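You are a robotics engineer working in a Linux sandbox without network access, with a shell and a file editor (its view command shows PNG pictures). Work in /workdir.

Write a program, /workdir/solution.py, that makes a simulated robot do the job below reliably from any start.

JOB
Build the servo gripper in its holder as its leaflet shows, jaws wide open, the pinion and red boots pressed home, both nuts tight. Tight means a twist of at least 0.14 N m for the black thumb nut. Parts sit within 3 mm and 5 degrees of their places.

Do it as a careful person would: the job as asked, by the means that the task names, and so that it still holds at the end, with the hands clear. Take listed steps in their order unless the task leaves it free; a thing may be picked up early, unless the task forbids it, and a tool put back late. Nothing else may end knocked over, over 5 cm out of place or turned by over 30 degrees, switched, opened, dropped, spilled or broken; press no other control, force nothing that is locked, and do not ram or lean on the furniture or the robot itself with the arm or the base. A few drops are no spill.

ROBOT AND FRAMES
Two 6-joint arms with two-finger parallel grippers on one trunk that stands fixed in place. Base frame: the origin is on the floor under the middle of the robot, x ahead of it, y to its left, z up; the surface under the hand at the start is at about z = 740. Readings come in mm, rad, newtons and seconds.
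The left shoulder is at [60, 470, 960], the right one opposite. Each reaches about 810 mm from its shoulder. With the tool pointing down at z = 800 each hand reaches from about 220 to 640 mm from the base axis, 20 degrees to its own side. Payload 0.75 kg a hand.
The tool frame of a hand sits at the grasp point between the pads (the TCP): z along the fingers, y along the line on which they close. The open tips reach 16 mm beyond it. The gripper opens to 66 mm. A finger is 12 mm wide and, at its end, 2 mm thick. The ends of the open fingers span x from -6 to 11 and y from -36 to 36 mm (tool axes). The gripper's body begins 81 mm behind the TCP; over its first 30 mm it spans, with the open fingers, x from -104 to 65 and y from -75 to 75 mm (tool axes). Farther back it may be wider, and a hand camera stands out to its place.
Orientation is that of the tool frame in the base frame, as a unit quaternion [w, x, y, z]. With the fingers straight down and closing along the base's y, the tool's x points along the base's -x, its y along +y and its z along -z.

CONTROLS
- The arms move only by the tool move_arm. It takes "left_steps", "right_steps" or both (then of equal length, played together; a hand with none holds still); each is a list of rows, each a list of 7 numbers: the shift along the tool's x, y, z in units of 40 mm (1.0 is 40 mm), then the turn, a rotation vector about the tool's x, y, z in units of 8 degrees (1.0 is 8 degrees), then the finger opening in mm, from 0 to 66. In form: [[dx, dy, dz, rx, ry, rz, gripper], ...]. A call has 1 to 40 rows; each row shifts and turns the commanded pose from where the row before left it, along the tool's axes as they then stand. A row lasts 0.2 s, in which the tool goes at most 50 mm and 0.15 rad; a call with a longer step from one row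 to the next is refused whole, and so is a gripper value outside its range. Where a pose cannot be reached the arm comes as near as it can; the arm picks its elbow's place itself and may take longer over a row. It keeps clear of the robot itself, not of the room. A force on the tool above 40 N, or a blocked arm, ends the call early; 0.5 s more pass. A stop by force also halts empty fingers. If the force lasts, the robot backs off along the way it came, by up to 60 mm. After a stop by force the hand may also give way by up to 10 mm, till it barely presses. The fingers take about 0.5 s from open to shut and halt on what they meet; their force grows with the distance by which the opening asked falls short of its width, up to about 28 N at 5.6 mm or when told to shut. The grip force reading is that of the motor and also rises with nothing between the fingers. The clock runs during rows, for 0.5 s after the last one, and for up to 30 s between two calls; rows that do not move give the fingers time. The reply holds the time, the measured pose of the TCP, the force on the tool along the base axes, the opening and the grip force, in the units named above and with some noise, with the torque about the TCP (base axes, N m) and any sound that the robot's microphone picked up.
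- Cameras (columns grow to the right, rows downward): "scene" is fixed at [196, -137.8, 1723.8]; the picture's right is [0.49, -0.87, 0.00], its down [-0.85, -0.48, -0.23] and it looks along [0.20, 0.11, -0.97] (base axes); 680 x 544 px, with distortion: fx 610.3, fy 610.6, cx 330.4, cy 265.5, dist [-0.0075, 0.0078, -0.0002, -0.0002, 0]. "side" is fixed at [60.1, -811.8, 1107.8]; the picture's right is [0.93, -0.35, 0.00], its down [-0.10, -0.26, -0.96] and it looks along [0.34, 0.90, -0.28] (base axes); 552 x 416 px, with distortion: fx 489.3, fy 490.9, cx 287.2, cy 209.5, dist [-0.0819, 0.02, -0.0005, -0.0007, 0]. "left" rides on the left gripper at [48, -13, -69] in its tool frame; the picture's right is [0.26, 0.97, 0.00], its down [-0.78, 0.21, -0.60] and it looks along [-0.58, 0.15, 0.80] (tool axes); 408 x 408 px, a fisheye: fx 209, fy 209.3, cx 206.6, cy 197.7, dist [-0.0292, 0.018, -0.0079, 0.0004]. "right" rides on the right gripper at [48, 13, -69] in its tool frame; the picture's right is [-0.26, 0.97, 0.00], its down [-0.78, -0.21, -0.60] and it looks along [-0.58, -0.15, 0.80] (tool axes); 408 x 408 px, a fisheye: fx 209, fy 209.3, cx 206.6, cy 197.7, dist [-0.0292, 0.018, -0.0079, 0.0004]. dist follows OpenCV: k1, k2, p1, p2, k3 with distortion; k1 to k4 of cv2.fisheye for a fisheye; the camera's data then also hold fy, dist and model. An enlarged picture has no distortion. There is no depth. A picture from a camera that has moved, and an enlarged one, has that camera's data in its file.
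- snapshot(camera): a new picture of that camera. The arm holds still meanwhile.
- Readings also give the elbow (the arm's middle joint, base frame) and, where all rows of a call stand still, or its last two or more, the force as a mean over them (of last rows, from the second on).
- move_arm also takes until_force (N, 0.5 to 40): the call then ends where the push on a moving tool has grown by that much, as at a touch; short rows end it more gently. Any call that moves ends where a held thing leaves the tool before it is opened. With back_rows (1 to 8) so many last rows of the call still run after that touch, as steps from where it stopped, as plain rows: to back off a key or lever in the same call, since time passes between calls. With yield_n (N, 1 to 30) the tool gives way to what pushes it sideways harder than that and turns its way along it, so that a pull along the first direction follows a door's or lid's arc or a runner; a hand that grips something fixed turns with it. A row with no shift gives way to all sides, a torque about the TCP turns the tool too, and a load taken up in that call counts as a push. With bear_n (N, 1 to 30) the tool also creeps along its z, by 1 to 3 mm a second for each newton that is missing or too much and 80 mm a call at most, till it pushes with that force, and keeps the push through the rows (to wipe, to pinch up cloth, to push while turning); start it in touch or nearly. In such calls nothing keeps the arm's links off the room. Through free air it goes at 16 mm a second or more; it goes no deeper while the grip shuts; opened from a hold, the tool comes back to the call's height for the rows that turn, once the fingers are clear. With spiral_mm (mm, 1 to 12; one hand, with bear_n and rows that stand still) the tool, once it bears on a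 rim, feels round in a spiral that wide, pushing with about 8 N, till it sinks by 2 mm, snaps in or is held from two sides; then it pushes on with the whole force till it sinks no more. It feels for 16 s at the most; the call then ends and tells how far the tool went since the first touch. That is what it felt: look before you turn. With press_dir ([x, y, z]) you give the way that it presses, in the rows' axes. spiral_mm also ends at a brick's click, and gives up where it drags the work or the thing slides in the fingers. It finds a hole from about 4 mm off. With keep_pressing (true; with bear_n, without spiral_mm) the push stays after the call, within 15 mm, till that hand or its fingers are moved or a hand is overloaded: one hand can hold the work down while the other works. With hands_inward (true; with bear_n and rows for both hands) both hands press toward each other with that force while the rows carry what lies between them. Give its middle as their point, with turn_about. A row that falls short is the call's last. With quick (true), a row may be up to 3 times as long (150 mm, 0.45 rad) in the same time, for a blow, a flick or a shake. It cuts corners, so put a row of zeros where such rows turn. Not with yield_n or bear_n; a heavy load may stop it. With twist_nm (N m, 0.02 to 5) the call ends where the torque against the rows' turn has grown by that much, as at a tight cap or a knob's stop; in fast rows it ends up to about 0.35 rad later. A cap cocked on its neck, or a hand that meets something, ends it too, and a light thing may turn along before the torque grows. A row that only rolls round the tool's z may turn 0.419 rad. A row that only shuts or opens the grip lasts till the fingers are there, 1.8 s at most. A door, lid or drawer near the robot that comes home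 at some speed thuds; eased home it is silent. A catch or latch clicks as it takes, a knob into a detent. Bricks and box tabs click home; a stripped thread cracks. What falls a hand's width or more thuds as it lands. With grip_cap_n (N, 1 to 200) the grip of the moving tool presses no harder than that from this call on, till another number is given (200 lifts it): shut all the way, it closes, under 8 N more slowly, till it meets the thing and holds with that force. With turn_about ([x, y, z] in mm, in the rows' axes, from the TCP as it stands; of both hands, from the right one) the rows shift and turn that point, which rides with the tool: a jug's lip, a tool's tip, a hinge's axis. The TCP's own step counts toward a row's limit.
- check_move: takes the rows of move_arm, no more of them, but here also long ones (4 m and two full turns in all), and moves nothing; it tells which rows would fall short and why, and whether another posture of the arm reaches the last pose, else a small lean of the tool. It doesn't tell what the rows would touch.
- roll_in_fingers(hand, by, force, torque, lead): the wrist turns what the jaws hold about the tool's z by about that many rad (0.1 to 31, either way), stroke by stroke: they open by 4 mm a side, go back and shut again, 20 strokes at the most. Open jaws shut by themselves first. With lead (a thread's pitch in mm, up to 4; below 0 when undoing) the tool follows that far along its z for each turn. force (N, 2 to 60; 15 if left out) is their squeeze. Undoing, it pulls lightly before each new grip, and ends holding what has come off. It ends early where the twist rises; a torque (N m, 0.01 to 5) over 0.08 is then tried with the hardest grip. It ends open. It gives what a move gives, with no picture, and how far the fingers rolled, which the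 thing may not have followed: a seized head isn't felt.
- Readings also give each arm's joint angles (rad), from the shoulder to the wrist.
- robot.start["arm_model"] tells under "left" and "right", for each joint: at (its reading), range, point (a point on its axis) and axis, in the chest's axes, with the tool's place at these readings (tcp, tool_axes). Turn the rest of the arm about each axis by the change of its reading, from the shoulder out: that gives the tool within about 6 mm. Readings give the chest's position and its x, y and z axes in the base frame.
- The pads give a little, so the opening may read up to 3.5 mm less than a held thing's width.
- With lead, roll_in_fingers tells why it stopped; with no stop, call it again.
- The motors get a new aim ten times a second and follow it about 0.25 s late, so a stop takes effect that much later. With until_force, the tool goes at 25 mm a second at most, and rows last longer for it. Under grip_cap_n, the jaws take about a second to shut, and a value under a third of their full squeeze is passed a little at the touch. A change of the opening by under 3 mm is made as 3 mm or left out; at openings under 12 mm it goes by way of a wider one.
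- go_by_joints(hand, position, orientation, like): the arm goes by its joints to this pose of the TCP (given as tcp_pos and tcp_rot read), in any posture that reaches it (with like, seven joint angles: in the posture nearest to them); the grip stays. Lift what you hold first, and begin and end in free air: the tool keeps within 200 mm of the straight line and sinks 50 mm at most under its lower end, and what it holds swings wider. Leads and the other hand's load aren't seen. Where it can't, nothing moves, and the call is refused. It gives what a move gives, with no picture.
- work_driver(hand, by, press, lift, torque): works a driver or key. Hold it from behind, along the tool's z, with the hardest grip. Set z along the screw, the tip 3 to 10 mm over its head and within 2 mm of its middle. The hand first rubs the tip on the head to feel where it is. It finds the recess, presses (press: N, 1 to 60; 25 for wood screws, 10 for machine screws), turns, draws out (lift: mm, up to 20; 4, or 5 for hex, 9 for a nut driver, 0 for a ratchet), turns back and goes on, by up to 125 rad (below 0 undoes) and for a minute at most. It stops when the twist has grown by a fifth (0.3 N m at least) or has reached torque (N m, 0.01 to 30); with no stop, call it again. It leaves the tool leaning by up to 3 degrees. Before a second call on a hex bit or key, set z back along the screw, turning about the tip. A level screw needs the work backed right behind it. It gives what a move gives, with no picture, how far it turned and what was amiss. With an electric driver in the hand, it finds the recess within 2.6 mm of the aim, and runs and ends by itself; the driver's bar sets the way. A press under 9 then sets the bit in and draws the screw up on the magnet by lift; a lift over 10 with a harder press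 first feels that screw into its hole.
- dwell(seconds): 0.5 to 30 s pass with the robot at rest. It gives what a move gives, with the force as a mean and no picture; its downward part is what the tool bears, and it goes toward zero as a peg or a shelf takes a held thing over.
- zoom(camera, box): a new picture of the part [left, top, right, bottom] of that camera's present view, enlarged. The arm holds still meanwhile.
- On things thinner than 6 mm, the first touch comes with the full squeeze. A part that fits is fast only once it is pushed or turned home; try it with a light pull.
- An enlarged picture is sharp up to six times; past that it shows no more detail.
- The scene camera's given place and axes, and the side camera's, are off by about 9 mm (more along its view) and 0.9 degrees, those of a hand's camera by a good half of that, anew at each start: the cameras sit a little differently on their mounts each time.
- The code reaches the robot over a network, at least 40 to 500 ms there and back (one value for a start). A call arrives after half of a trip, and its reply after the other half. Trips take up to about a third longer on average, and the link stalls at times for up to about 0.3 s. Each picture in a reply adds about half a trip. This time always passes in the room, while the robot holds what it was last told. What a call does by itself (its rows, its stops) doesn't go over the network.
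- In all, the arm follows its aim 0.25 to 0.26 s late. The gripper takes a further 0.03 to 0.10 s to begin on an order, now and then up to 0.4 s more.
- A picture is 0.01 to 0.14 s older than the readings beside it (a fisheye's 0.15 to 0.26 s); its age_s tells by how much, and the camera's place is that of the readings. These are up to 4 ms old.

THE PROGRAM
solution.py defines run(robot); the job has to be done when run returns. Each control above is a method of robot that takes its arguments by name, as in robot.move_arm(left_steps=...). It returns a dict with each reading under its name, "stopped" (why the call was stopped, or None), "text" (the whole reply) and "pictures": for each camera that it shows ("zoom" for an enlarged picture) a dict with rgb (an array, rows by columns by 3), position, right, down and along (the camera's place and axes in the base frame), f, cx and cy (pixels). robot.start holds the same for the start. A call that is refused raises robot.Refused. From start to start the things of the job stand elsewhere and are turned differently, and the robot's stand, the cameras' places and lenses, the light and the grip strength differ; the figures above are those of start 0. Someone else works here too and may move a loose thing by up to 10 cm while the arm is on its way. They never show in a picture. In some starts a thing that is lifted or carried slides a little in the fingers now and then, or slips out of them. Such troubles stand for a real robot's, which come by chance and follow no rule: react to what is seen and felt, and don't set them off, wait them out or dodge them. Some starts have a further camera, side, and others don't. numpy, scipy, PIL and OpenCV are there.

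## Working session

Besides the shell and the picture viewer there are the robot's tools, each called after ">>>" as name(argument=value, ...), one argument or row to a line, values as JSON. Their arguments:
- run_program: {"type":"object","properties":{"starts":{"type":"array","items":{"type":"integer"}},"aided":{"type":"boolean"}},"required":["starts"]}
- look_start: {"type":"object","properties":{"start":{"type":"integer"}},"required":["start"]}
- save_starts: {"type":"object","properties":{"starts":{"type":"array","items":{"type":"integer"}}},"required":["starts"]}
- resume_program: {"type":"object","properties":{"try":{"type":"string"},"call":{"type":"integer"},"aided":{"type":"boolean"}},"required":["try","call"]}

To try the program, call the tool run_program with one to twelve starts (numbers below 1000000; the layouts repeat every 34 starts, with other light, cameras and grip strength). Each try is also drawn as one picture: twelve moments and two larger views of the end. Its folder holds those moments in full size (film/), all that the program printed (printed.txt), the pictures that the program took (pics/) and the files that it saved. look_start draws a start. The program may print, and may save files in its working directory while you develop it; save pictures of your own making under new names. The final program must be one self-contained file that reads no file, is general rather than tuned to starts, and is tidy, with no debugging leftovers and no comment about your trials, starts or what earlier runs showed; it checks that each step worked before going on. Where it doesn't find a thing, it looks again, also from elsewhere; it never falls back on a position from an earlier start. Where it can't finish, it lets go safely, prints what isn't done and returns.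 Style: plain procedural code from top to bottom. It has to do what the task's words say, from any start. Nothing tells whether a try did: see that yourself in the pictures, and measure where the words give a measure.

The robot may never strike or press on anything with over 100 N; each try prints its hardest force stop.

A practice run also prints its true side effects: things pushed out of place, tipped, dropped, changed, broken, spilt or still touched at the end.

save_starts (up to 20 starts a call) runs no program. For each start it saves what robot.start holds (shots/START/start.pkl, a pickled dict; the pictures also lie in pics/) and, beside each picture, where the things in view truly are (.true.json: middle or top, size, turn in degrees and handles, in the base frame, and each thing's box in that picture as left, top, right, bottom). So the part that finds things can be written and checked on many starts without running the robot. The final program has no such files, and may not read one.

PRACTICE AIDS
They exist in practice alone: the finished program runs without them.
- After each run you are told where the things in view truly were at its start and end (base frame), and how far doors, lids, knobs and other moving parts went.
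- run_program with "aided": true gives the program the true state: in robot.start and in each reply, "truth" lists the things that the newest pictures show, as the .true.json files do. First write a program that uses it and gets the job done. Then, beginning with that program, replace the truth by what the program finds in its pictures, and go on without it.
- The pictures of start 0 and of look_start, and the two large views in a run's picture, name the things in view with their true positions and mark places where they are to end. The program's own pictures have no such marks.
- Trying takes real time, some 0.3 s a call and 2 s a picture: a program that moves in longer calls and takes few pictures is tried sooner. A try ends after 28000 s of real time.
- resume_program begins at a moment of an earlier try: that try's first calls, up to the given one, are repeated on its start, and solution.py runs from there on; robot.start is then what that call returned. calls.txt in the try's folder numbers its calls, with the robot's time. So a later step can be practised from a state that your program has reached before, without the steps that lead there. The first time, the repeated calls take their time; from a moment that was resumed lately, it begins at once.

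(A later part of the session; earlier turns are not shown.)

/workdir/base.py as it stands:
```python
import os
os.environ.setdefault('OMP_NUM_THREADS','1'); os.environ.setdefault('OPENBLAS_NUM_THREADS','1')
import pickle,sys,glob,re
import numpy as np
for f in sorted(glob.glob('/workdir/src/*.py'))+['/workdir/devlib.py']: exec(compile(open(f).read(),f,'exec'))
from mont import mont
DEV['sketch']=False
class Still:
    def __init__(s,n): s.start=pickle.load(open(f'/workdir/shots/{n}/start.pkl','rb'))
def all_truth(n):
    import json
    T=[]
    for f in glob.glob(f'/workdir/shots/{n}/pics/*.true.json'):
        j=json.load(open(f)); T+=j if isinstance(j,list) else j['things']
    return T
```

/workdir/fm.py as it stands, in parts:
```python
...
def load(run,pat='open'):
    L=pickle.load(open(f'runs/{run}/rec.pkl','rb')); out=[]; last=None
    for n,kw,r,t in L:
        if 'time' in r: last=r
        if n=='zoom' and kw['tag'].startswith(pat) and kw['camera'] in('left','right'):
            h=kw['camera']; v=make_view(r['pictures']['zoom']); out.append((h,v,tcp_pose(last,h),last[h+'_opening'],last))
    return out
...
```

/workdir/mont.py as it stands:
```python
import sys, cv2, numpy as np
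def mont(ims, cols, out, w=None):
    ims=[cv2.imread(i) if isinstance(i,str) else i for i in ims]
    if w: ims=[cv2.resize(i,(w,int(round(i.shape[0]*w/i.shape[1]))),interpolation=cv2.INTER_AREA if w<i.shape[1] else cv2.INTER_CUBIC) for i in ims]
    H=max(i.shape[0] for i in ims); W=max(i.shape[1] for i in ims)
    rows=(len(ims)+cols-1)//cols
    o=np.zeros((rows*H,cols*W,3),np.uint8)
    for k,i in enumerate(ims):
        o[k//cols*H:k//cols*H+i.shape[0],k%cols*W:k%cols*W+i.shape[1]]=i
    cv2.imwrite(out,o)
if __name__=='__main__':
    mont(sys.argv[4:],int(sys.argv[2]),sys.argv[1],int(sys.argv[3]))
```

View /workdir/v/a.png

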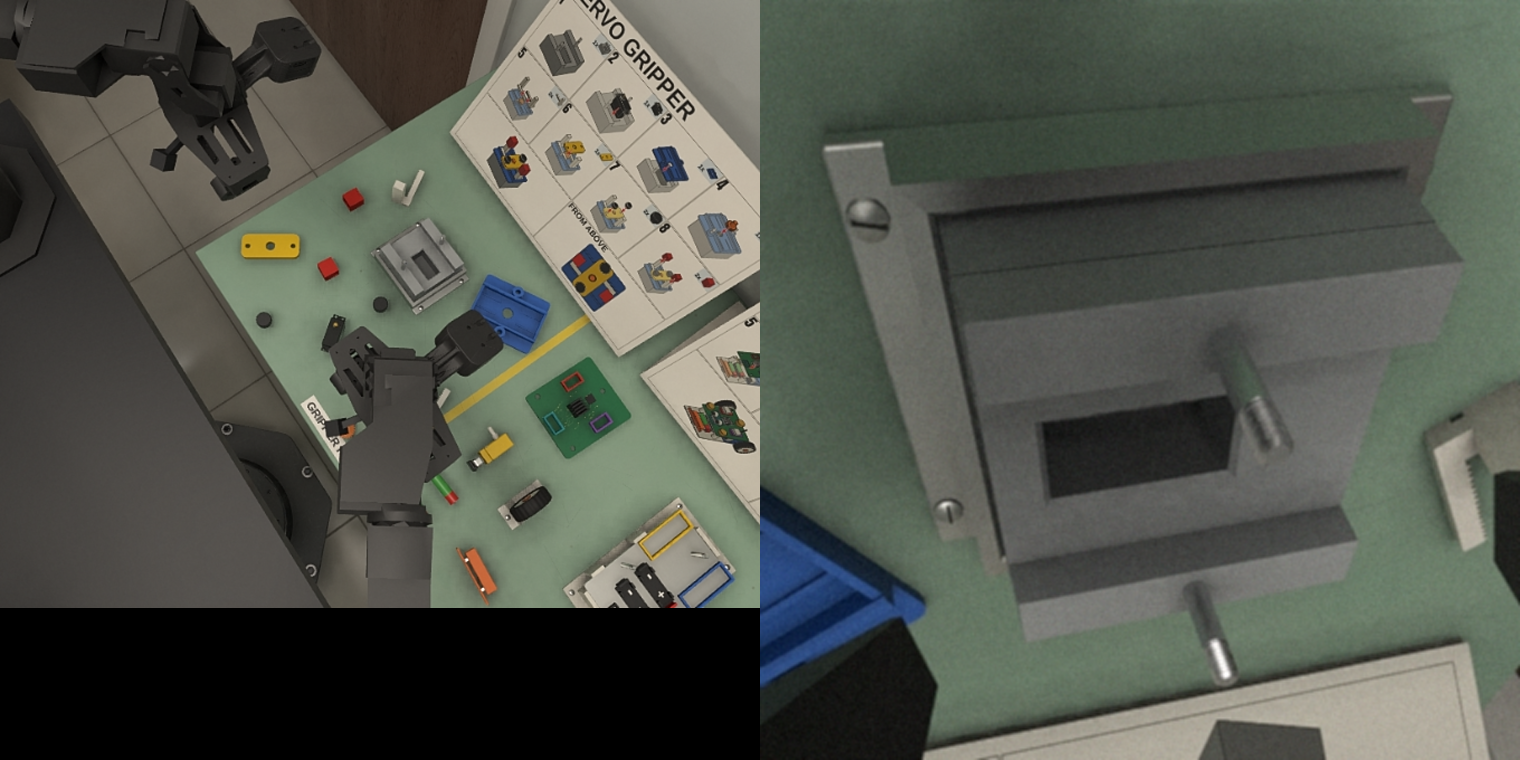

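```bash
cd /workdir; cat > t40.py <<'EOF'
from base import *
import json
for f in ('037','040'):
    j=json.load(open(f'runs/028_start3/pics/{f}_zoom.json')); print({k:v for k,v in j.items()})
EOF
python t40.py; python mont.py v/a.png 1 1100 runs/028_start3/pics/037_zoom.png
```

```text
{'position': [422.1, 6.3, 909.3], 'right': [-0.7884, 0.4121, -0.4567], 'down': [-0.1486, 0.5928, 0.7915], 'along': [0.597, 0.6919, -0.4062], 'f': 461.4, 'cx': 147.9, 'cy': 424.4, 'age_s': 0.199}
{'position': [517.8, 20.7, 940.5], 'right': [-0.1598, -0.8554, -0.4928], 'down': [-0.975, 0.0585, 0.2146], 'along': [-0.1547, 0.5147, -0.8433], 'f': 463.0, 'cx': 118.7, 'cy': 375.1, 'age_s': 0.21}
```

View /workdir/v/a.png

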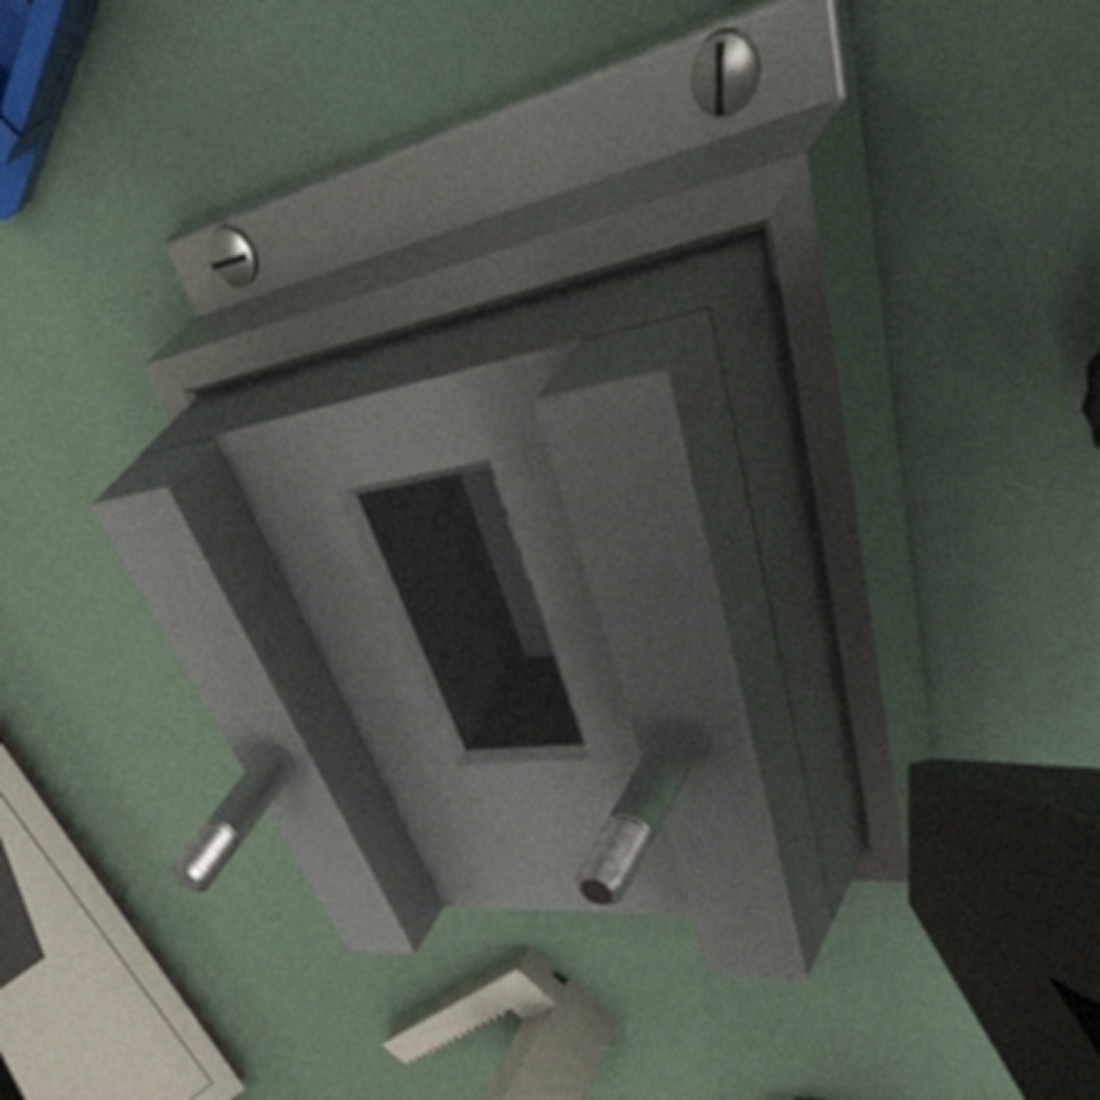

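```bash
cd /workdir; cat > t40.py <<'EOF'
from base import *
import json,sys
for f in sorted(glob.glob(f'runs/{sys.argv[1]}/pics/*_zoom.json')):
    j=json.load(open(f))
    if j['position'][2]>1500 and j['f']<1000: print(f.split('/')[-1][:-10],end=' ')
EOF
python t40.py 028_start3; python mont.py v/a.png 1 1000 runs/028_start3/pics/043_zoom.png
```

```text
004 043 140 168 226 269 323 350 399 448 645 647 655 665 673 682 691 699 708 717 725 733 
```

View /workdir/v/a.png

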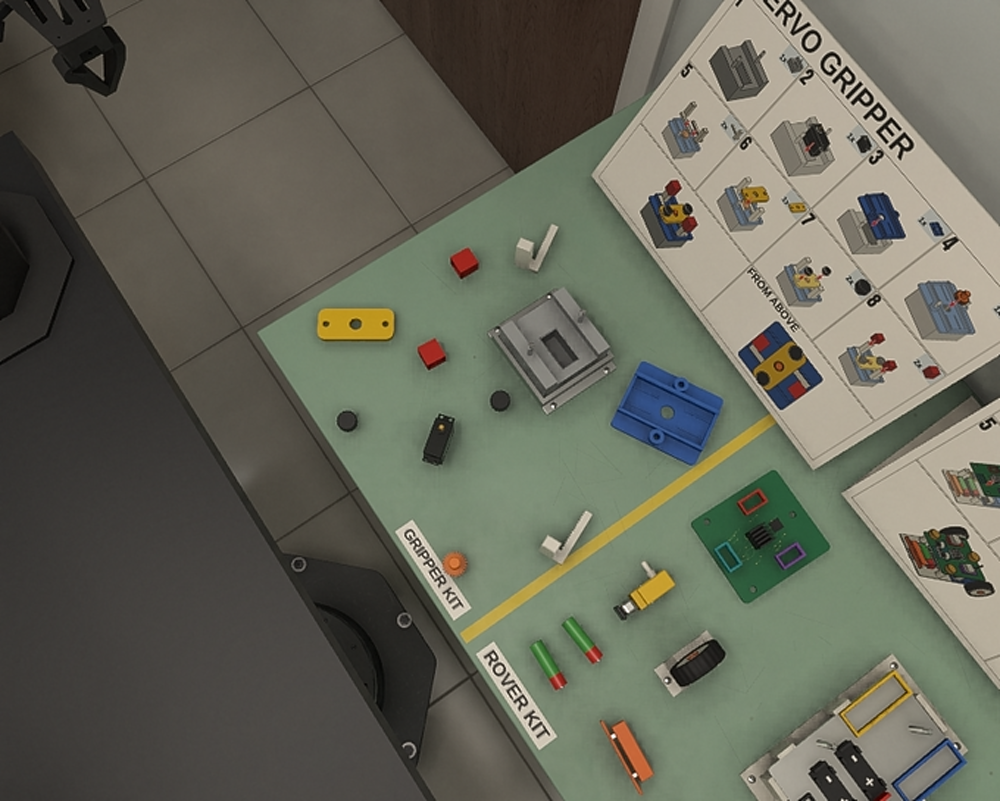

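```bash
cd /workdir; awk '$1>=690 && $1<=730' runs/028_start0/log.txt | grep -v -E "SHORT|refine" | cut -c1-230; echo; awk '$1>=860 && $1<=905' runs/028_start9/log.txt | grep -v -E "SHORT|refine" | cut -c1-200
```

```text
690 1266  piece 0.26 idle 0.04 walked 1.2 20.5 [14. 11. -4.] [-69.0, -92.0] [806.0, 806.0]
692 1270 back [-0.3 0.4 0.4] [-20. -12. 1.] [-69.0, -92.0]
694 1273  piece 0.24 idle 1.87 walked 1.5 20.5 [16. 11. -5.] [-70.0, -92.0] [806.0, 806.0]
695 1275  piece 0.28 idle 0.04 walked 1.2 20.5 [15. 10. -4.] [-70.0, -92.0] [806.0, 806.0]
698 1278 opened [-0. -0. -0.1] [5. 2. -1.]
702 1282 built nut right found 0.46 n 104 [-1.3 1.2 1. 0.1 0.3 0. ]
706 1288 fixtures [array([210., 55.])]
708 1288 built rack scene found 0.71 n 217 [-0.6 -0.5 0.9 0. -0.2 0.8]
708 1288 plan boot part 0.0 seat 0.1 direct 3.7 best 3.7 right build at [0. 0. 15.] z [-0.91 0. -0.42] x [-0.42 0. 0.91] None
708 1288 plan boot part 0.0 seat 0.1 direct inf best 7.2 right move at [2. 0. 12.] z [0.98 0. 0.17] x [-0.17 0. 0.98] (1, array([299.1, -34.7, 749.7, 90.7, -52.4, 90.7]))
710 1297 part boot True [0.7 0.1 0. 0. 0. -0.3]
712 1300 sink 14 [1. 0.3 1.5] [-0.1 -0.4 -0.3] [0. 0. 5.]
713 1301 sink 5 [-1.4 -0. -1.1] [-0.4 0.1 0.5] [3. 1. 3.]
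714 1302 sink 0 [0.4 0.5 0.2] [-0.3 -0.1 0.2] [2. 1. 4.]
715 1302 part boot True [0.5 0.7 0. 0. 0. -0. ]
717 1306 gripped 18.2 22.5 [([578.0, -190.0, 749.0], 178.0, 90, [740.0, 759.0]), ([502.0, -173.0, 749.0], -19.0, 90, [740.0, 759.0])]
717 1306 slip [-4. -1.3 -1.8 0.4 -0.1 -0.2]
719 1309 in hand found 0.54 n 88 [0.1 1.9 0.7 -0.1 -0.7 -0.2]
719 1309 BUILD FAILED boot held [([578.0, -190.0, 749.0], 178.0, 90, [740.0, 759.0]), ([501.0, -174.0, 774.0], -36.0, 90, [765.0, 784.0])]
725 1320 in hand found 0.58 n 87 [-0.1 -0.1 0.2 -0.1 -0. -0.1]
728 1325 in hand found 0.57 n 87 [0. 0. -0.1 0.1 0. 0.1]
729 1327 sink 14 [2.4 1.5 4.5] [0.5 -0.5 -0.3] [-5. -6. 4.]
730 1328 sink 4 [0.2 -0. 0.7] [0.1 -0. 0.1] [-3. -4. 4.]

862 1511 in hand found 0.51 n 100 [0.2 2.1 -0.3 0.3 -0.1 1. ]
864 1513 sink 5 [-0.3 -0.5 -1.5] [1.1 0.5 -0.4] [10. -6. -7.]
864 1513  aim [0.66 -1.14] [1.1 0.5 -0.4] h 6.5
865 1514  aim [-0.21 -0.78] [1.2 -0.5 -0.9] h 2.4
866 1515  aim [0.62 0.9 ] [1.4 -0.2 -0.9] h 2.4
867 1516  aim [0.25 0.56] [1.3 0.8 -0.8] h 6.8
868 1517 peck (0, 0) 3.5 [-0.6 -0. -1.8 0.5 -0.8 0.8] [-8. 6. 8.]
869 1519 peck (0, 0) 6.0 [-1.4 -0.6 -6. 0.2 -0.5 0.8] [-3. 3. 3.]
871 1519 in hand found 0.53 n 100 [-0. 0. 0.1 -0.4 0.2 -0.2]
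873 1522 slid [-1.4 -1.8 5.3 0.2 0.2 0.3] [-10. 8. 5.]
874 1523 slid [-0.4 0.5 1.2 0.8 -0.8 0.7] [-6. 6. 6.]
875 1524 slid [-0.1 0.8 1.2 0.7 -0.9 0.9] [-5. 5. 7.]
876 1525 pressed 7 [-39.1 0.8 79.5] [-2.8 2. 13. ] ''
878 1527 opened out [-0.7 -1.1 1. ] [11. -7. -6.]
879 1528 opened out [-1.9 -1.8 1.4] [8. -7. -6.]
881 1531 opened [1.2 -0.7 1.8] [2. -0. -0.]
886 1534 built boot left found 0.64 n 157 [0.8 0.8 0.7 -0.4 -0. 0.7]
891 1547 built boot right found 0.79 n 92 [1.6 0.2 5.3 2.3 -1.9 0.3]
892 1549 sink 19.286481454111765 [-1.9 -1.4 -1.6] [0.3 -0.4 0.5] [-5. -6. 2.]
893 1551 sink 10.286481454111765 [-0.5 -1. -3.4] [0.7 -0.5 -0.3] [1. 1. 4.]
894 1552 sink 5.286481454111765 [1.2 1.6 1.4] [1.6 -1.4 0.2] [-4. -4. 3.]
895 1553 TEXT heard: snap
895 1553 sink 2.2864814541117653 [0.4 0.6 0.1] [1.5 -1.2 -0.2] [-7. -7. 4.]
896 1554 sink -0.7135185458882347 [-0.4 -0.4 -2.7] [1.2 -1. -0.2] [-10. -9. 6.]
899 1558 pushed 1.9382360381137005 'snap' [([486.0, -95.0, 831.0], 90.0, 0, [819.0, 843.0]), ([485.0, -15.0, 833.0], 91.0, 0, [821.0, 845.0])]
899 1558 STEP boot [([486.0, -95.0, 831.0], 90.0, 0, [819.0, 843.0]), ([485.0, -15.0, 833.0], 91.0, 0, [821.0, 845.0])] [([485.0, -55.0, 778.0], -90.0, 0, [744.0, 813.0])]
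899 1558 CHECKPOINT done boot cpu 88
902 1562 built boot scene found 0.67 n 157 [0.7 -0.1 0.2 -0.2 0.1 -0.1]
902 1562 jaw 40.30262189150492 [([491.0, -70.0, 814.0], -90.0, 0, [789.0, 839.0]), ([479.0, -40.0, 814.0], 91.0, 0, [789.0, 839.0])] []
904 1562 built boot scene found 0.66 n 157 [-0.8 0.1 -0.1 -0.4 -0.1 -0.3]
904 1562 jaw 40.449645037421625 [([491.0, -70.0, 814.0], -90.0, 0, [789.0, 839.0]), ([479.0, -40.0, 814.0], 91.0, 0, [789.0, 839.0])] []
904 1562 END cpu 88
```

```bash
cd /workdir; cat t25.py; python t25.py 028_start9 boot 868 902 | cut -c1-200; for s in 0 1 10 14; do grep -E "pushed|pressed|snap" runs/028_start$s/log.txt | cut -c1-170; echo; done
```

```text
import pickle,sys
C=pickle.load(open(f'runs/{sys.argv[1]}/rec.pkl','rb'))
name=sys.argv[2]
last=None
for i,(n,kw,r) in enumerate(C):
    if int(sys.argv[3])<=i<=int(sys.argv[4]):
        T=[(t['centre'],t['yaw'],t['tilt'],t['foot_top_z']) for t in r.get('truth',[]) if name in t['name']]
        if T and T!=last: print(i,n,T); last=T
868 move_arm [([485.0, -96.0, 831.0], 90.0, 0, [819.0, 843.0]), ([485.0, -16.0, 849.0], 91.0, 1, [837.0, 862.0])]
869 move_arm [([485.0, -96.0, 831.0], 90.0, 0, [819.0, 843.0]), ([484.0, -16.0, 845.0], 91.0, 0, [833.0, 857.0])]
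873 move_arm [([485.0, -96.0, 831.0], 90.0, 0, [819.0, 843.0]), ([484.0, -15.0, 837.0], 90.0, 1, [825.0, 849.0])]
874 move_arm [([485.0, -96.0, 831.0], 90.0, 0, [819.0, 843.0]), ([486.0, -16.0, 833.0], 91.0, 1, [820.0, 845.0])]
875 move_arm [([485.0, -96.0, 831.0], 90.0, 0, [819.0, 843.0]), ([486.0, -17.0, 833.0], 91.0, 1, [820.0, 845.0])]
876 move_arm [([485.0, -96.0, 831.0], 90.0, 0, [819.0, 843.0]), ([486.0, -17.0, 832.0], 91.0, 1, [820.0, 844.0])]
877 move_arm [([485.0, -96.0, 831.0], 90.0, 0, [819.0, 843.0]), ([486.0, -17.0, 833.0], 91.0, 1, [820.0, 845.0])]
878 move_arm [([485.0, -96.0, 831.0], 90.0, 0, [819.0, 843.0]), ([484.0, -15.0, 833.0], 90.0, 1, [820.0, 845.0])]
879 move_arm [([486.0, -95.0, 831.0], 90.0, 0, [819.0, 843.0]), ([484.0, -14.0, 833.0], 90.0, 1, [821.0, 845.0])]
880 move_arm [([486.0, -95.0, 831.0], 90.0, 0, [819.0, 843.0]), ([483.0, -14.0, 833.0], 90.0, 1, [821.0, 846.0])]
881 move_arm [([486.0, -95.0, 831.0], 90.0, 0, [819.0, 843.0]), ([485.0, -14.0, 833.0], 91.0, 0, [821.0, 845.0])]
895 move_arm [([486.0, -95.0, 831.0], 90.0, 0, [819.0, 843.0]), ([485.0, -14.0, 833.0], 91.0, 1, [820.0, 845.0])]
896 move_arm [([486.0, -95.0, 831.0], 90.0, 0, [819.0, 843.0]), ([485.0, -14.0, 832.0], 91.0, 1, [820.0, 845.0])]
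898 move_arm [([486.0, -95.0, 831.0], 90.0, 0, [819.0, 843.0]), ([485.0, -14.0, 833.0], 91.0, 0, [820.0, 845.0])]
899 move_arm [([486.0, -95.0, 831.0], 90.0, 0, [819.0, 843.0]), ([485.0, -15.0, 833.0], 91.0, 0, [821.0, 845.0])]
195 314 pressed 8 [0.8 -0.3 45.4] [-8.3 -7.9 10.4] ''
196 316 TEXT heard: snap
196 316 pressed 12 [1.1 -0.1 44.1] [-5.9 -5.4 14.6] 'snap'
775 1400 pressed 7 [38.2 0.5 79.2] [-3.5 -2.7 10.8] ''
794 1423 pressed 10 [40.4 -0.1 104.6] [0.8 0.3 13.2] ''
795 1424 TEXT heard: snap
795 1424 pressed 15 [42.4 0.2 103.8] [7.2 5.2 21.7] 'snap'
798 1428 pushed -0.3270190224577618 'snap' [([578.0, -190.0, 749.0], 178.0, 90, [740.0, 759.0]), ([485.0, -95.0, 831.0], -90.0, 0, [819.0, 843.0])]
915 1614 pressed 7 [-39.8 0.4 78. ] [-3.9 -2.8 12.4] ''
933 1636 TEXT heard: snap
933 1636 pressed 10 [-40.6 0.3 104.2] [0.3 0.3 15.9] 'snap'
936 1640 pushed -0.7961742043114555 'snap' [([486.0, -14.0, 831.0], -90.0, 0, [819.0, 843.0]), ([485.0, -95.0, 831.0], -90.0, 0, [819.0, 843.0])]

214 336 pressed 8 [-0.6 -0.4 45.2] [-1.8 -3.1 10.9] ''
215 337 TEXT heard: snap
215 337 pressed 12 [-0.3 -0.4 44.1] [-5.1 -6.4 15.5] 'snap'
786 1300 pressed 7 [42.1 1.4 79. ] [-9.3 6.7 12.6] ''
806 1330 pressed 10 [38.6 -2.2 104.7] [-2.9 -3. 11.8] ''
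807 1331 TEXT heard: snap
807 1331 pressed 15 [39. -2.4 104.2] [-2.8 -5.5 18.4] 'snap'
810 1334 pushed -0.7584301854009254 'snap' [([596.0, -90.0, 749.0], -62.0, 90, [740.0, 759.0]), ([485.0, -45.0, 831.0], 90.0, 0, [819.0, 843.0])]
880 1439 pressed 7 [-32. 1.5 80.6] [-3.2 3.5 10.8] ''
898 1459 pressed 10 [-40.7 1.1 105.7] [-6.3 5.8 14.4] ''
899 1460 TEXT heard: snap
899 1460 pressed 15 [-40.9 1.4 105. ] [8.1 -7. 22. ] 'snap'
902 1464 pushed 0.025420503308282605 'snap' [([485.0, 36.0, 831.0], 90.0, 0, [819.0, 843.0]), ([485.0, -44.0, 831.0], 90.0, 0, [819.0, 843.0])]

213 357 pressed 8 [0.2 0.5 45.4] [-1.2 0.5 12. ] ''
214 358 TEXT heard: snap
214 358 pressed 12 [0.3 0.1 44.2] [-1.4 -0.2 15.5] 'snap'
808 1346 pressed 7 [40.7 -0.2 79.2] [-0.1 0.5 9.2] ''
827 1371 TEXT heard: snap
827 1371 pressed 10 [38.6 -0.8 103.9] [0.3 -0.7 14.6] 'snap'
830 1374 pushed -1.0688350846920684 'snap' [([485.0, 5.0, 831.0], 90.0, 0, [819.0, 843.0]), ([509.0, -50.0, 749.0], 96.0, 90, [740.0, 759.0])]
868 1432 pressed 7 [-36.4 0.6 78.1] [0.3 -0.3 10.3] ''
888 1461 TEXT heard: snap
888 1461 pressed 10 [-38.4 1.9 103.5] [-8.3 5.8 14. ] 'snap'
891 1464 pushed -0.6744993637352081 'snap' [([486.0, 7.0, 831.0], 90.0, 0, [819.0, 843.0]), ([486.0, 85.0, 831.0], -90.0, 0, [819.0, 843.0])]

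169 216 pressed 8 [-0.7 0.9 45.2] [-6.4 -8.6 11.9] ''
170 217 TEXT heard: snap
170 217 pressed 12 [-0.7 1.1 44.3] [-9. -13.8 17.8] 'snap'
728 1117 pressed 7 [40.1 0.5 78.6] [-3.2 3.2 13.8] ''
747 1135 pressed 10 [40.6 1.2 105.3] [-7. 6.5 12.1] ''
748 1136 TEXT heard: snap
748 1136 pressed 15 [40.6 1.3 104.4] [7.5 -7.9 22.9] 'snap'
751 1139 pushed 0.2317439274465869 'snap' [([486.0, 54.0, 831.0], 91.0, 0, [819.0, 843.0]), ([529.0, -28.0, 749.0], 174.0, 90, [740.0, 759.0])]
953 1436 pressed 7 [-37. 3.3 79.6] [-4.8 5.1 13.5] ''
974 1462 TEXT heard: snap
974 1462 pressed 10 [-40. 1.1 103.8] [8.5 -6.8 17.4] 'snap'
977 1465 pushed 0.524969452278242 'snap' [([486.0, 55.0, 831.0], 91.0, 0, [819.0, 843.0]), ([485.0, 135.0, 831.0], 91.0, 0, [819.0, 843.0])]
```

```bash
cd /workdir; python t25.py 028_start0 boot 706 735 | cut -c1-200; ls runs/028_start0/dbg | grep -E "^07[0-3]"; python - <<'EOF'
import pickle
C=pickle.load(open('/workdir/runs/028_start0/rec.pkl','rb'))
for i in range(711,720):
    n,kw,r=C[i]
    if 'right_tcp_pos' in r: print(i,n,r['right_tcp_pos'],r['right_opening'],r['right_grasp_force'],r['right_wrist_force'],{k:v for k,v in kw.items() if 'steps' not in k},len(kw.get('right_steps',[])), [round(x,3) for x in kw.get('right_steps',[[0]])[0]])
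EOF
```

```text
706 zoom [([578.0, -190.0, 749.0], 178.0, 90, [740.0, 759.0]), ([503.0, -173.0, 749.0], 71.0, 90, [740.0, 759.0])]
716 move_arm [([578.0, -190.0, 749.0], 178.0, 90, [740.0, 759.0]), ([502.0, -173.0, 749.0], -19.0, 90, [740.0, 759.0])]
718 move_arm [([578.0, -190.0, 749.0], 178.0, 90, [740.0, 759.0]), ([501.0, -174.0, 774.0], -33.0, 90, [765.0, 783.0])]
719 zoom [([578.0, -190.0, 749.0], 178.0, 90, [740.0, 759.0]), ([501.0, -174.0, 774.0], -36.0, 90, [765.0, 784.0])]
720 move_arm [([578.0, -190.0, 749.0], 178.0, 90, [740.0, 759.0]), ([502.0, -173.0, 776.0], -64.0, 90, [766.0, 785.0])]
721 move_arm [([578.0, -190.0, 749.0], 178.0, 90, [740.0, 759.0]), ([502.0, -173.0, 776.0], -66.0, 90, [766.0, 785.0])]
722 move_arm [([578.0, -190.0, 749.0], 178.0, 90, [740.0, 759.0]), ([503.0, -172.0, 802.0], -93.0, 91, [793.0, 811.0])]
723 move_arm [([578.0, -190.0, 749.0], 178.0, 90, [740.0, 759.0]), ([502.0, -174.0, 866.0], -83.0, 90, [857.0, 876.0])]
724 move_arm [([578.0, -190.0, 749.0], 178.0, 90, [740.0, 759.0]), ([337.0, -1.0, 777.0], 131.0, 89, [768.0, 787.0])]
725 zoom [([578.0, -190.0, 749.0], 178.0, 90, [740.0, 759.0]), ([337.0, -2.0, 777.0], 128.0, 89, [768.0, 787.0])]
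726 move_arm [([578.0, -190.0, 749.0], 178.0, 90, [740.0, 759.0]), ([337.0, -3.0, 866.0], 127.0, 89, [857.0, 876.0])]
727 move_arm [([578.0, -190.0, 749.0], 178.0, 90, [740.0, 759.0]), ([337.0, 2.0, 784.0], -161.0, 90, [774.0, 793.0])]
728 zoom [([578.0, -190.0, 749.0], 178.0, 90, [740.0, 759.0]), ([337.0, 2.0, 783.0], -161.0, 90, [774.0, 793.0])]
729 move_arm [([578.0, -190.0, 749.0], 178.0, 90, [740.0, 759.0]), ([333.0, -2.0, 760.0], 78.0, 89, [750.0, 769.0])]
730 move_arm [([578.0, -190.0, 749.0], 178.0, 90, [740.0, 759.0]), ([335.0, 0.0, 753.0], 132.0, 89, [744.0, 763.0])]
731 move_arm [([578.0, -190.0, 749.0], 178.0, 90, [740.0, 759.0]), ([335.0, 0.0, 749.0], 133.0, 90, [740.0, 759.0])]
732 move_arm [([578.0, -190.0, 749.0], 178.0, 90, [740.0, 759.0]), ([336.0, -1.0, 750.0], 94.0, 90, [740.0, 759.0])]
733 move_arm [([578.0, -190.0, 749.0], 178.0, 90, [740.0, 759.0]), ([336.0, -1.0, 749.0], 120.0, 90, [740.0, 759.0])]
0701_191_refine.jpg
0702_192_built.jpg
0703_193_peek_tightened.jpg
0706_194_refine.jpg
0707_195_refine.jpg
0708_196_built.jpg
0710_197_refine.jpg
0715_198_refine.jpg
0719_199_in_hand.jpg
0725_200_in_hand.jpg
0728_201_in_hand.jpg
0736_202_refine.jpg
711 move_arm [506.4, -183.6, 791.9] 35.1 0.1 [1.3, 1.1, 4.0] {} 2 [0.054, -0.084, 0.099, 0.065, -0.074, 0.018, 34.5]
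712 move_arm [504.8, -183.0, 780.4] 35.1 0.1 [0.2, 0.4, 4.9] {} 3 [0.037, 0.006, 0.079, -0.015, -0.001, 0.008, 34.5]
713 move_arm [507.1, -183.0, 774.0] 35.1 0.1 [3.1, 1.0, 3.4] {} 2 [0.04, -0.011, 0.096, 0.008, -0.012, 0.013, 34.5]
714 move_arm [505.4, -183.5, 767.7] 35.1 0.3 [2.3, 1.3, 3.6] {} 2 [0.032, -0.002, 0.064, -0.001, -0.002, -0.016, 34.5]
716 move_arm [504.1, -184.6, 764.6] 18.5 6.5 [-3.7, -1.7, 3.7] {'grip_cap_n': 9} 2 [0.0, 0.0, 0.0, 0.0, 0.0, 0.0, 0.0]
717 move_arm [504.1, -184.6, 764.6] 18.2 7.1 [-4.2, -1.0, 1.5] {} 2 [0.0, 0.0, 0.0, 0.0, 0.0, 0.0, 0.0]
718 move_arm [502.2, -185.3, 789.6] 18.2 7.1 [-0.5, -0.1, -7.9] {} 6 [-0.201, -0.001, -0.324, 0.046, -0.082, -0.053, 0.0]
```

```bash
cd /workdir; for s in 0 1 9 10 14; do grep -E " (gripped|slip) |BUILD FAILED|PICK FAILED" runs/028_start$s/log.txt | awk '{ if($3=="gripped") printf "%s g %s/%s ", $1,$4,$5; else if($3=="slip") print $4,$5,$6,$7,$8,$9; else print "   ",$1,$3,$4,$5,$6}'; echo; done
```

```text
66 g 38.7/40 [2.2 -0.6 -0.5 -0.1 -0.3 -0.2]
116 g 48.1/49.2 [1.4 -0.4 -1.1 -0. 0.9 -0.2]
168 g 10.7/12 [0.6 -0.8 -1.3 -0.2 -0. 0.1]
215 g 14.8/16 [-0.3 -0.6 -0.6 -0.6 -0.4 0.3]
260 g 14.8/16 [1.8 -0.6 -1.9 -0.1 -0. 0.
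306 g 35.1/36 [-0.7 -0. -1.7 0.4 -0.3 0.1]
351 g 20.3/21.4 [0.1 -1.9 -1. 0.2 0.1 0.2]
    497 PICK FAILED nut [([518.0,
    524 PICK FAILED nut [([518.0,
551 g 20.5/21.4 [1.4 0.8 0.2 0. 0.6 0.1]
717 g 18.2/22.5 [-4. -1.3 -1.8 0.4 -0.1 -0.2]
    719 BUILD FAILED boot held
752 g 18.2/22.5 [-0.7 0.3 -0.8 -0.3 -0. 0.3]
813 g 17.9/22.5 [-0.7 0.5 -0.5 0.3 -0.4 0.1]
843 g 17.9/22.5 [-2.3 0.2 -0.4 -0.7 -0.1 -0.3]
    845 BUILD FAILED boot held
878 g 18.2/22.5 [0.4 1.9 -0.2 -0.9 0.3 -0.6]

71 g 38.9/40 [-1.7 -0.8 -1. 0.9 -0.4 0.2]
    109 PICK FAILED plate [([447.0,
    120 PICK FAILED plate [([447.0,
    132 PICK FAILED plate [([447.0,
146 g 14.5/16 [-1. 0.5 -0.5 0. -0.4 -0.4]
196 g 10.6/12 [-0.2 -1.9 -1.8 0.6 -0.2 -0.4]
235 g 15.0/16 [0.3 0. -0.3 -0.1 0.2 0.1]
280 g 15.0/16 [0.4 0.8 -0.5 -0.1 0.6 0.
306 g 15.0/16 [0.2 1.1 -0.7 -0.4 0.3 -0.2]
356 g 35.2/36 [-0.2 0.4 -1.4 -0.2 -0.5 -0.1]
405 g 20.5/21.4 [1.2 1.8 0.7 -0.5 0.1 0.
580 g 20.5/21.4 [0.4 0.4 -1.5 0.2 0.1 0.3]
763 g 18.0/22.5 [-0.4 -0.8 -1.3 -0.2 -0.1 -0.2]
825 g 18.9/23.7 [-0.5 0.5 -1.6 -0.2 0.1 -0.1]
855 g 18.0/22.5 [0.7 0.5 -0.5 -0.1 -0.4 0.3]

66 g 18.8/20 [0.8 0.7 0.1 -0.2 -0.4 -0.3]
92 g 38.9/40 [-0.4 -1.7 -2. -0.4 -0.6 -0.2]
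134 g 48.1/49.2 [-0.3 -2.9 -0.6 0.6 -0.2 0.2]
180 g 10.4/12 [0. -0.2 -2.6 0.8 0. 0.7]
226 g 14.8/16 [-0.3 0.8 -2.3 -0.5 -0.7 -0.
276 g 14.8/16 [2.6 -0.3 -0.2 -0.1 -0. 0.3]
318 g 35.1/36 [-0.3 -1.1 -0.6 0.2 -0. 0.
367 g 20.6/21.4 [-0.3 1.2 -1.1 -0.3 0.4 -0.1]
526 g 20.6/21.4 [-0.1 0.1 -1.3 -0.6 -0.2 0.1]
708 g 18.3/22.5 [-2.3 0.9 -1.7 0.2 0.4 0.3]
    710 BUILD FAILED boot held
743 g 18.3/22.5 [-1.7 1.2 -2.6 -0.2 0.6 0.3]
    745 BUILD FAILED boot held
778 g 18.6/22.5 [2.1 -0.2 -1.2 -0.4 -0.3 -0.
841 g 18.3/22.5 [-1.7 -0.9 0.4 0.4 -0. 0.1]

66 g 18.8/20 [-1.2 1.6 0.6 -0. -0.4 0.1]
92 g 38.9/40 [-1.3 -0.1 -1.2 0.7 -0.1 0.4]
147 g 48.2/49.2 [-0.9 -0.8 -1. -0.6 -0.1 -0.
195 g 10.6/12 [1.2 -0.5 0.3 0.4 0. 0.3]
233 g 14.8/16 [1. 0.4 -0.9 -0.6 -0.6 -0.5]
300 g 14.8/16 [1.6 0.3 -1.7 -0.2 -0.9 -0.2]
368 g 35.0/36 [1.7 -0.6 0.3 0.9 0.7 -0.4]
412 g 20.4/21.4 [-0.1 0.8 -0.1 0.6 -0.4 -0.3]
607 g 20.4/21.4 [0.7 0. -1. 0.9 0.4 -0.5]
785 g 18.5/22.5 [-0.1 0.2 -0.9 0.5 -0.8 -0.3]
845 g 18.2/22.5 [0.8 1.2 -1. -0.2 -0.1 0.5]

68 g 38.9/40 [-0.6 -1.2 -0.9 0.4 0.6 -0.2]
108 g 48.2/49.2 [-1.2 0.4 1.1 -0.3 -0.2 0.1]
151 g 10.4/12 [-0.3 -1.2 -0.6 0.8 0.3 -0.1]
189 g 14.8/16 [0.1 -1.1 -0. -0.4 -0.2 0.1]
233 g 14.8/16 [-0.4 0.3 -1.1 0.4 -0.7 0.2]
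276 g 35.3/36 [-0.1 -0.5 0.4 0.4 0. -0.
    297 PICK FAILED cover [([345.0,
315 g 35.3/36 [-0.2 -0.5 -1.5 -0.1 0.2 -0.1]
358 g 20.9/21.4 [-0.3 -0. -2. 0.2 0.3 -0.
498 g 20.5/21.4 [0.6 0.4 -0.7 0.6 -0.2 0.3]
670 g 18.0/22.5 [-1.3 -0.1 -2.5 0.2 -0.3 -0.5]
    672 BUILD FAILED boot held
706 g 18.0/22.5 [2.1 -1.9 -1.8 0.7 0.3 0.
766 g 25.2/31.335571585149868 [-1.1 0. -1.9 0.2 0.8 0.2]
811 g 19.4/22.5 [1.2 -2.1 -2.3 1. -0.5 -0.1]
    818 BUILD FAILED boot held
857 g 19.4/23.7 [1.6 1. -1.7 0.6 0.9 0.
888 g 14.8/18.5 [-2. -0.5 -1.2 -1.1 -0.1 0.2]
    896 BUILD FAILED boot held
928 g 15.1/18.5 [-0.2 0.3 -0.9 0.4 0.3 -0.4]
```

```bash
cd /workdir; awk '$1>=486 && $1<=552' runs/028_start0/log.txt | grep -v -E "SHORT|sink" | cut -c1-250; echo; awk '$1>=100 && $1<=146' runs/028_start1/log.txt | grep -v -E "SHORT|sink" | cut -c1-250
```

```text
486 824 built nut right found 0.47 n 105 [-1.6 0.7 1. -0.3 1.1 -0. ]
487 824 STEP nut [([518.0, -55.0, 814.0], -80.0, 0, [806.0, 822.0]), ([594.0, -50.0, 748.0], -105.0, 0, [740.0, 756.0])] [([485.0, -55.0, 778.0], -91.0, 0, [744.0, 813.0])]
487 824 CHECKPOINT done nut cpu 54
490 830 refine scene found 0.60 n 513 surprise 0.2 [-0.1 -0.1 0.1 -0. 0. -0. ]
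490 830 fixtures [array([210., 55.])]
490 830 plan nut part 4.1 seat 0.1 direct 4.7 best 4.7 right build at [0. 0. 10.] z [0.5 0. -0.87] x [-0.87 0. -0.5 ] None
492 838 refine right found 0.47 n 104 surprise 0.6 [-1.1 0.5 0.4 -0.1 0.1 0. ]
492 838 part nut True [-0.9 0.6 0. 0. 0. -0. ]
497 846 PICK FAILED nut [([518.0, -55.0, 814.0], -77.0, 0, [806.0, 822.0]), ([594.0, -50.0, 748.0], -105.0, 0, [740.0, 756.0])]
501 852 refine scene found 0.60 n 507 surprise 0.3 [0. -0. 0.1 0. 0. 0.1]
501 852 candidates nut [('0.80', array([595., -48.]))]
502 852 examine nut True [('1.66', array([594.9, -49.5, 740.7, -0.6, -0.1, -0. ])), ('1.64', array([599.5, -48.4, 755.5, 0. , -163.1, 5.7])), ('1.60', array([597.2, -53.2, 759.2, -144.9, 82.3, 34.5]))]
506 864 cross nut 2 [('3.44', array([594. , -48.8, 740.3, 0.3, 0.9, -0.4])), ('2.95', array([597.6, -49.3, 758.4, -1.7, -164. , 3.9])), ('2.91', array([586.1, -50.8, 749.7, -17.5, 96.6, 2.5]))] [([518.0, -55.0, 814.0], -77.0, 0, [806.0, 822.0]), ([59
506 864 fixtures [array([210., 55.])]
506 864 plan nut part inf seat 0.1 direct inf best inf left build at [0. 0. 8.] z [0. 0. -1.] x [-1. 0. -0.] None
509 872 refine scene found 0.60 n 507 surprise 0.3 [0. -0. 0.1 -0. 0. 0.1]
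509 872 candidates nut [('0.80', array([595., -48.]))]
510 872 examine nut True [('1.64', array([599.6, -48.4, 755.5, -0. , -161.8, 6.2])), ('1.63', array([594.8, -49.5, 740.9, -0.4, -0. , -0. ])), ('1.57', array([591.6, -42.4, 758.1, 79. , 107.3, -35.1]))]
514 884 cross nut 2 [('3.38', array([594. , -49.1, 740.2, 0.1, 1.2, -0.6])), ('3.07', array([599.4, -49.2, 755.6, 1.6, -162.2, 5.8])), ('2.90', array([599.2, -49.9, 757.8, -170.9, -0.6, 38.3]))] [([518.0, -55.0, 814.0], -77.0, 0, [806.0, 822.0]), ([5
514 884 fixtures [array([210., 55.])]
514 884 plan nut part inf seat 0.1 direct inf best inf left build at [0. 0. 8.] z [0. 0. -1.] x [-1. 0. -0.] None
517 891 refine scene found 0.60 n 507 surprise 0.3 [0. -0. 0.1 -0. 0. 0.1]
517 891 candidates nut [('0.81', array([595., -48.]))]
518 891 examine nut True [('1.67', array([594.8, -49.6, 740.8, -0.9, 0.2, -0. ])), ('1.64', array([599.9, -48.5, 755.1, -0.1, -160.8, 5.4])), ('1.61', array([597.7, -53. , 759.1, -146.5, 82. , 37.6]))]
522 903 cross nut 2 [('3.42', array([594.4, -49.5, 740. , -0.1, 0.7, -0.5])), ('3.02', array([599.2, -49.7, 756. , -0.3, -159.2, 4.4])), ('2.90', array([598.9, -49.9, 757.4, -173.5, -0.7, 36. ]))] [([518.0, -55.0, 814.0], -77.0, 0, [806.0, 822.0]), (
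522 903 fixtures [array([210., 55.])]
522 903 plan nut part 4.0 seat 0.1 direct 7.1 best 7.1 right build at [0. 0. 10.] z [0.5 0. -0.87] x [-0.87 0. -0.5 ] None
524 910 refine right found 0.47 n 103 surprise 1.8 [-0.1 -0.2 0.2 -0.4 0.2 0. ]
524 910 part nut True [0.2 0.2 0. 0. 0. -0. ]
524 910 PICK FAILED nut [([518.0, -55.0, 814.0], -77.0, 0, [806.0, 822.0]), ([594.0, -50.0, 748.0], -105.0, 0, [740.0, 756.0])]
528 917 refine scene found 0.60 n 507 surprise 0.5 [0. -0. 0. -0. 0. 0.1]
528 917 fixtures [array([210., 55.])]
528 917 plan nut part inf seat 0.1 direct inf best inf left build at [0. 0. 8.] z [0. 0. -1.] x [-1. 0. -0.] None
530 917 refine scene found 0.60 n 507 surprise 0.4 [0. -0. 0. -0. 0. 0.1]
530 917 candidates nut [('0.80', array([595., -48.]))]
531 917 examine nut True [('1.67', array([595. , -49.5, 740.8, -0.3, -0.7, 0. ])), ('1.62', array([599.5, -48.6, 755.3, -0. , -163.3, 5.1])), ('1.62', array([585.6, -52.1, 757.4, -15.8, 116.7, 10.1]))]
535 931 cross nut 2 [('3.45', array([594.2, -48.6, 740.1, 0.1, 1. , -0.8])), ('3.07', array([599.2, -50.2, 756.8, -4.6, -164.3, 3.1])), ('2.87', array([587. , -50.8, 749.2, -16.6, 98.6, 5.5]))] [([518.0, -55.0, 814.0], -77.0, 0, [806.0, 822.0]), ([59
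535 931 fixtures [array([210., 55.])]
535 931 plan nut part inf seat 0.1 direct inf best inf left build at [0. 0. 8.] z [0. 0. -1.] x [-1. 0. -0.] None
538 938 refine scene found 0.60 n 507 surprise 0.5 [0. -0. 0. -0. 0. 0.1]
538 938 candidates nut [('0.80', array([595., -48.]))]
539 938 examine nut True [('1.68', array([594.8, -49.6, 740.8, -0.4, -0.1, -0. ])), ('1.63', array([599.6, -48.3, 755.3, 0.1, -162.2, 6.7])), ('1.63', array([585.5, -52.1, 757.4, -15.8, 116.9, 10. ]))]
543 950 cross nut 2 [('3.40', array([594.8, -49.4, 739.7, -0. , 0.9, 0.1])), ('3.02', array([599.6, -49.2, 755.8, -3.6, -161.4, 5.1])), ('3.00', array([599.6, -49.4, 756.2, 173.8, 0.9, -32.1]))] [([518.0, -55.0, 814.0], -77.0, 0, [806.0, 822.0]), ([5
543 950 fixtures [array([210., 55.])]
543 950 plan nut part 4.0 seat 0.1 direct 9.6 best 9.6 right build at [0. 0. 10.] z [0.5 0. -0.87] x [-0.87 0. -0.5 ] None
545 957 refine right found 0.47 n 103 surprise 1.7 [-0.9 -0.4 0.1 -0.3 0.3 0. ]
545 957 part nut True [-0.5 -0. 0. 0. 0. -0. ]
550 963 refine right found 0.40 n 111 surprise 1.4 [-0. -0.3 0.2 -0.3 0.2 0. ]
550 963 part nut True [0.3 0.1 0. 0. 0. 0. ]
551 965 gripped 20.5 21.4 [([518.0, -55.0, 814.0], -74.0, 0, [806.0, 822.0]), ([594.0, -50.0, 748.0], -105.0, 0, [740.0, 756.0])]
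551 965 slip [1.4 0.8 0.2 0. 0.6 0.1]

102 156 refine right found 0.63 n 572 surprise 9.7 [-0.2 1.6 -0.7 0.2 -0.1 0.2]
103 156 built servo right found 0.77 n 131 [0.6 -0.2 -3.6 -0.8 -0.6 0.5]
104 158 STEP servo [([486.0, -14.0, 769.0], -90.0, 0, [748.0, 790.0])] [([485.0, -5.0, 778.0], -90.0, 0, [744.0, 813.0])]
104 158 CHECKPOINT done servo cpu 23
107 163 refine scene found 0.60 n 636 surprise 1.6 [-0.5 0.3 -0. 0. 0. 0.1]
107 163 fixtures [array([211., 6.])]
107 163 plan plate part 0.0 seat 1.0 direct 1.2 best 1.2 left build at [15. 0. 9.] z [-0.42 0. -0.91] x [-0.91 0. 0.42] None
109 170 refine left found 0.11 n 1132 surprise 41.4 [-34.4 -4.4 1.7 -0.1 0.5 1.2]
109 170 PICK FAILED plate [([447.0, 128.0, 746.0], -97.0, 0, [740.0, 752.0])]
113 176 refine scene found 0.56 n 698 surprise 0.3 [-0.1 0.1 -0. 0. 0. 0. ]
113 176 candidates plate [('0.75', array([446., 128.])), ('0.37', array([435., 97.])), ('0.22', array([406., 131.])), ('0.00', array([360., -90.]))]
114 176 examine plate True [('1.31', array([437. , 128.2, 763.8, 27.3, -6.3, -91.1])), ('1.23', array([436.2, 126. , 763.8, 2. , -26.2, -100.7])), ('1.15', array([436.6, 126.1, 769.3, 29.9, -40. , -96.5]))]
118 190 cross plate 2 [('1.75', array([439.9, 127.8, 758.3, 28.2, -7.1, -92.1])), ('1.70', array([440. , 126.4, 756.2, 2. , -25.7, -100. ])), ('1.64', array([433.7, 126.1, 769.9, 117.7, 110.5, 46.4]))] [([447.0, 128.0, 746.0], -97.0, 0, [740.0, 752.0
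118 190 fixtures [array([211., 6.])]
118 190 plan plate part 0.6 seat 1.0 direct 3.5 best 3.5 left build at [15. 0. 9.] z [-0.42 0. -0.91] x [0.91 0. -0.42] None
120 200 refine left found 0.26 n 608 surprise 22.2 [4.5 4.8 -8.3 -7. 13.2 -1.7]
120 200 PICK FAILED plate [([447.0, 128.0, 746.0], -97.0, 0, [740.0, 752.0])]
124 207 refine scene found 0.55 n 700 surprise 0.1 [-0.1 0.1 -0. 0. 0. 0. ]
124 207 candidates plate [('0.74', array([446., 128.])), ('0.37', array([435., 97.])), ('0.22', array([406., 131.])), ('0.00', array([354., -98.]))]
125 207 examine plate True [('1.29', array([437. , 128.2, 763.8, 27.6, -6.7, -91.1])), ('1.24', array([435.8, 126. , 763.7, -0.3, -23.7, -101.6])), ('1.10', array([436.4, 125.3, 769.2, 32.3, -39.3, -96.8]))]
129 221 cross plate 2 [('1.75', array([439.5, 125.5, 755.8, -1.5, -23. , -102.7])), ('1.73', array([437.3, 129. , 765. , 29. , -8.2, -89.9])), ('1.61', array([430. , 126.6, 772.6, 114.9, 114.2, 49.7]))] [([447.0, 128.0, 746.0], -97.0, 0, [740.0, 752.
129 221 fixtures [array([211., 6.])]
129 221 plan plate part 0.6 seat 1.0 direct 3.3 best 3.3 left build at [0. 33. 9.] z [-0. -0.42 -0.91] x [-0. -0.91 0.42] None
131 230 refine left found 0.48 n 618 surprise 21.7 [5.4 -0.6 -8.3 14.1 4.1 7.6]
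131 230 part plate False [3. -0.7 -6.2 13.9 4.3 7.6]
132 230 refine left found 0.50 n 618 surprise 1.0 [0.3 -0. -1.5 0.4 1.9 0. ]
132 230 part plate False [0.2 -0.1 -0.9 0.4 1.9 0. ]
132 230 PICK FAILED plate [([447.0, 128.0, 746.0], -97.0, 0, [740.0, 752.0])]
136 237 refine scene found 0.56 n 700 surprise 0.1 [-0.1 0.1 -0. 0. 0. 0. ]
137 237 refine scene found 0.60 n 671 surprise 16.7 [-0.1 1.5 -3.6 1.4 6.8 0. ]
137 237 part plate False [-0.1 0.9 -2.5 1.5 6.8 0. ]
137 237 fixtures [array([210., 5.])]
137 237 plan plate part 0.0 seat 1.0 direct 2.8 best 2.8 left build at [0. 33. 9.] z [-0. -0.42 -0.91] x [-0. 0.91 -0.42] None
139 244 refine left found 0.59 n 1142 surprise 2.5 [0.9 0.7 -4.3 -0. -0.4 0.1]
139 244 part plate False [1. 0.2 -3.5 -0.1 -0.5 0.1]
140 244 refine left found 0.59 n 1142 surprise 0.9 [0.1 -0.1 1. 0.2 0.1 -0. ]
140 244 part plate True [0.5 -0.1 0. 0. 0. 0. ]
145 250 refine left found 0.61 n 519 surprise 0.7 [-0.4 0.3 0.7 0.1 -0.1 0. ]
145 250 part plate True [0.3 0.2 0. 0. 0. 0. ]
146 252 gripped 14.5 16 [([448.0, 127.0, 747.0], -97.0, 1, [740.0, 753.0])]
146 252 slip [-1. 0.5 -0.5 0. -0.4 -0.4]
```

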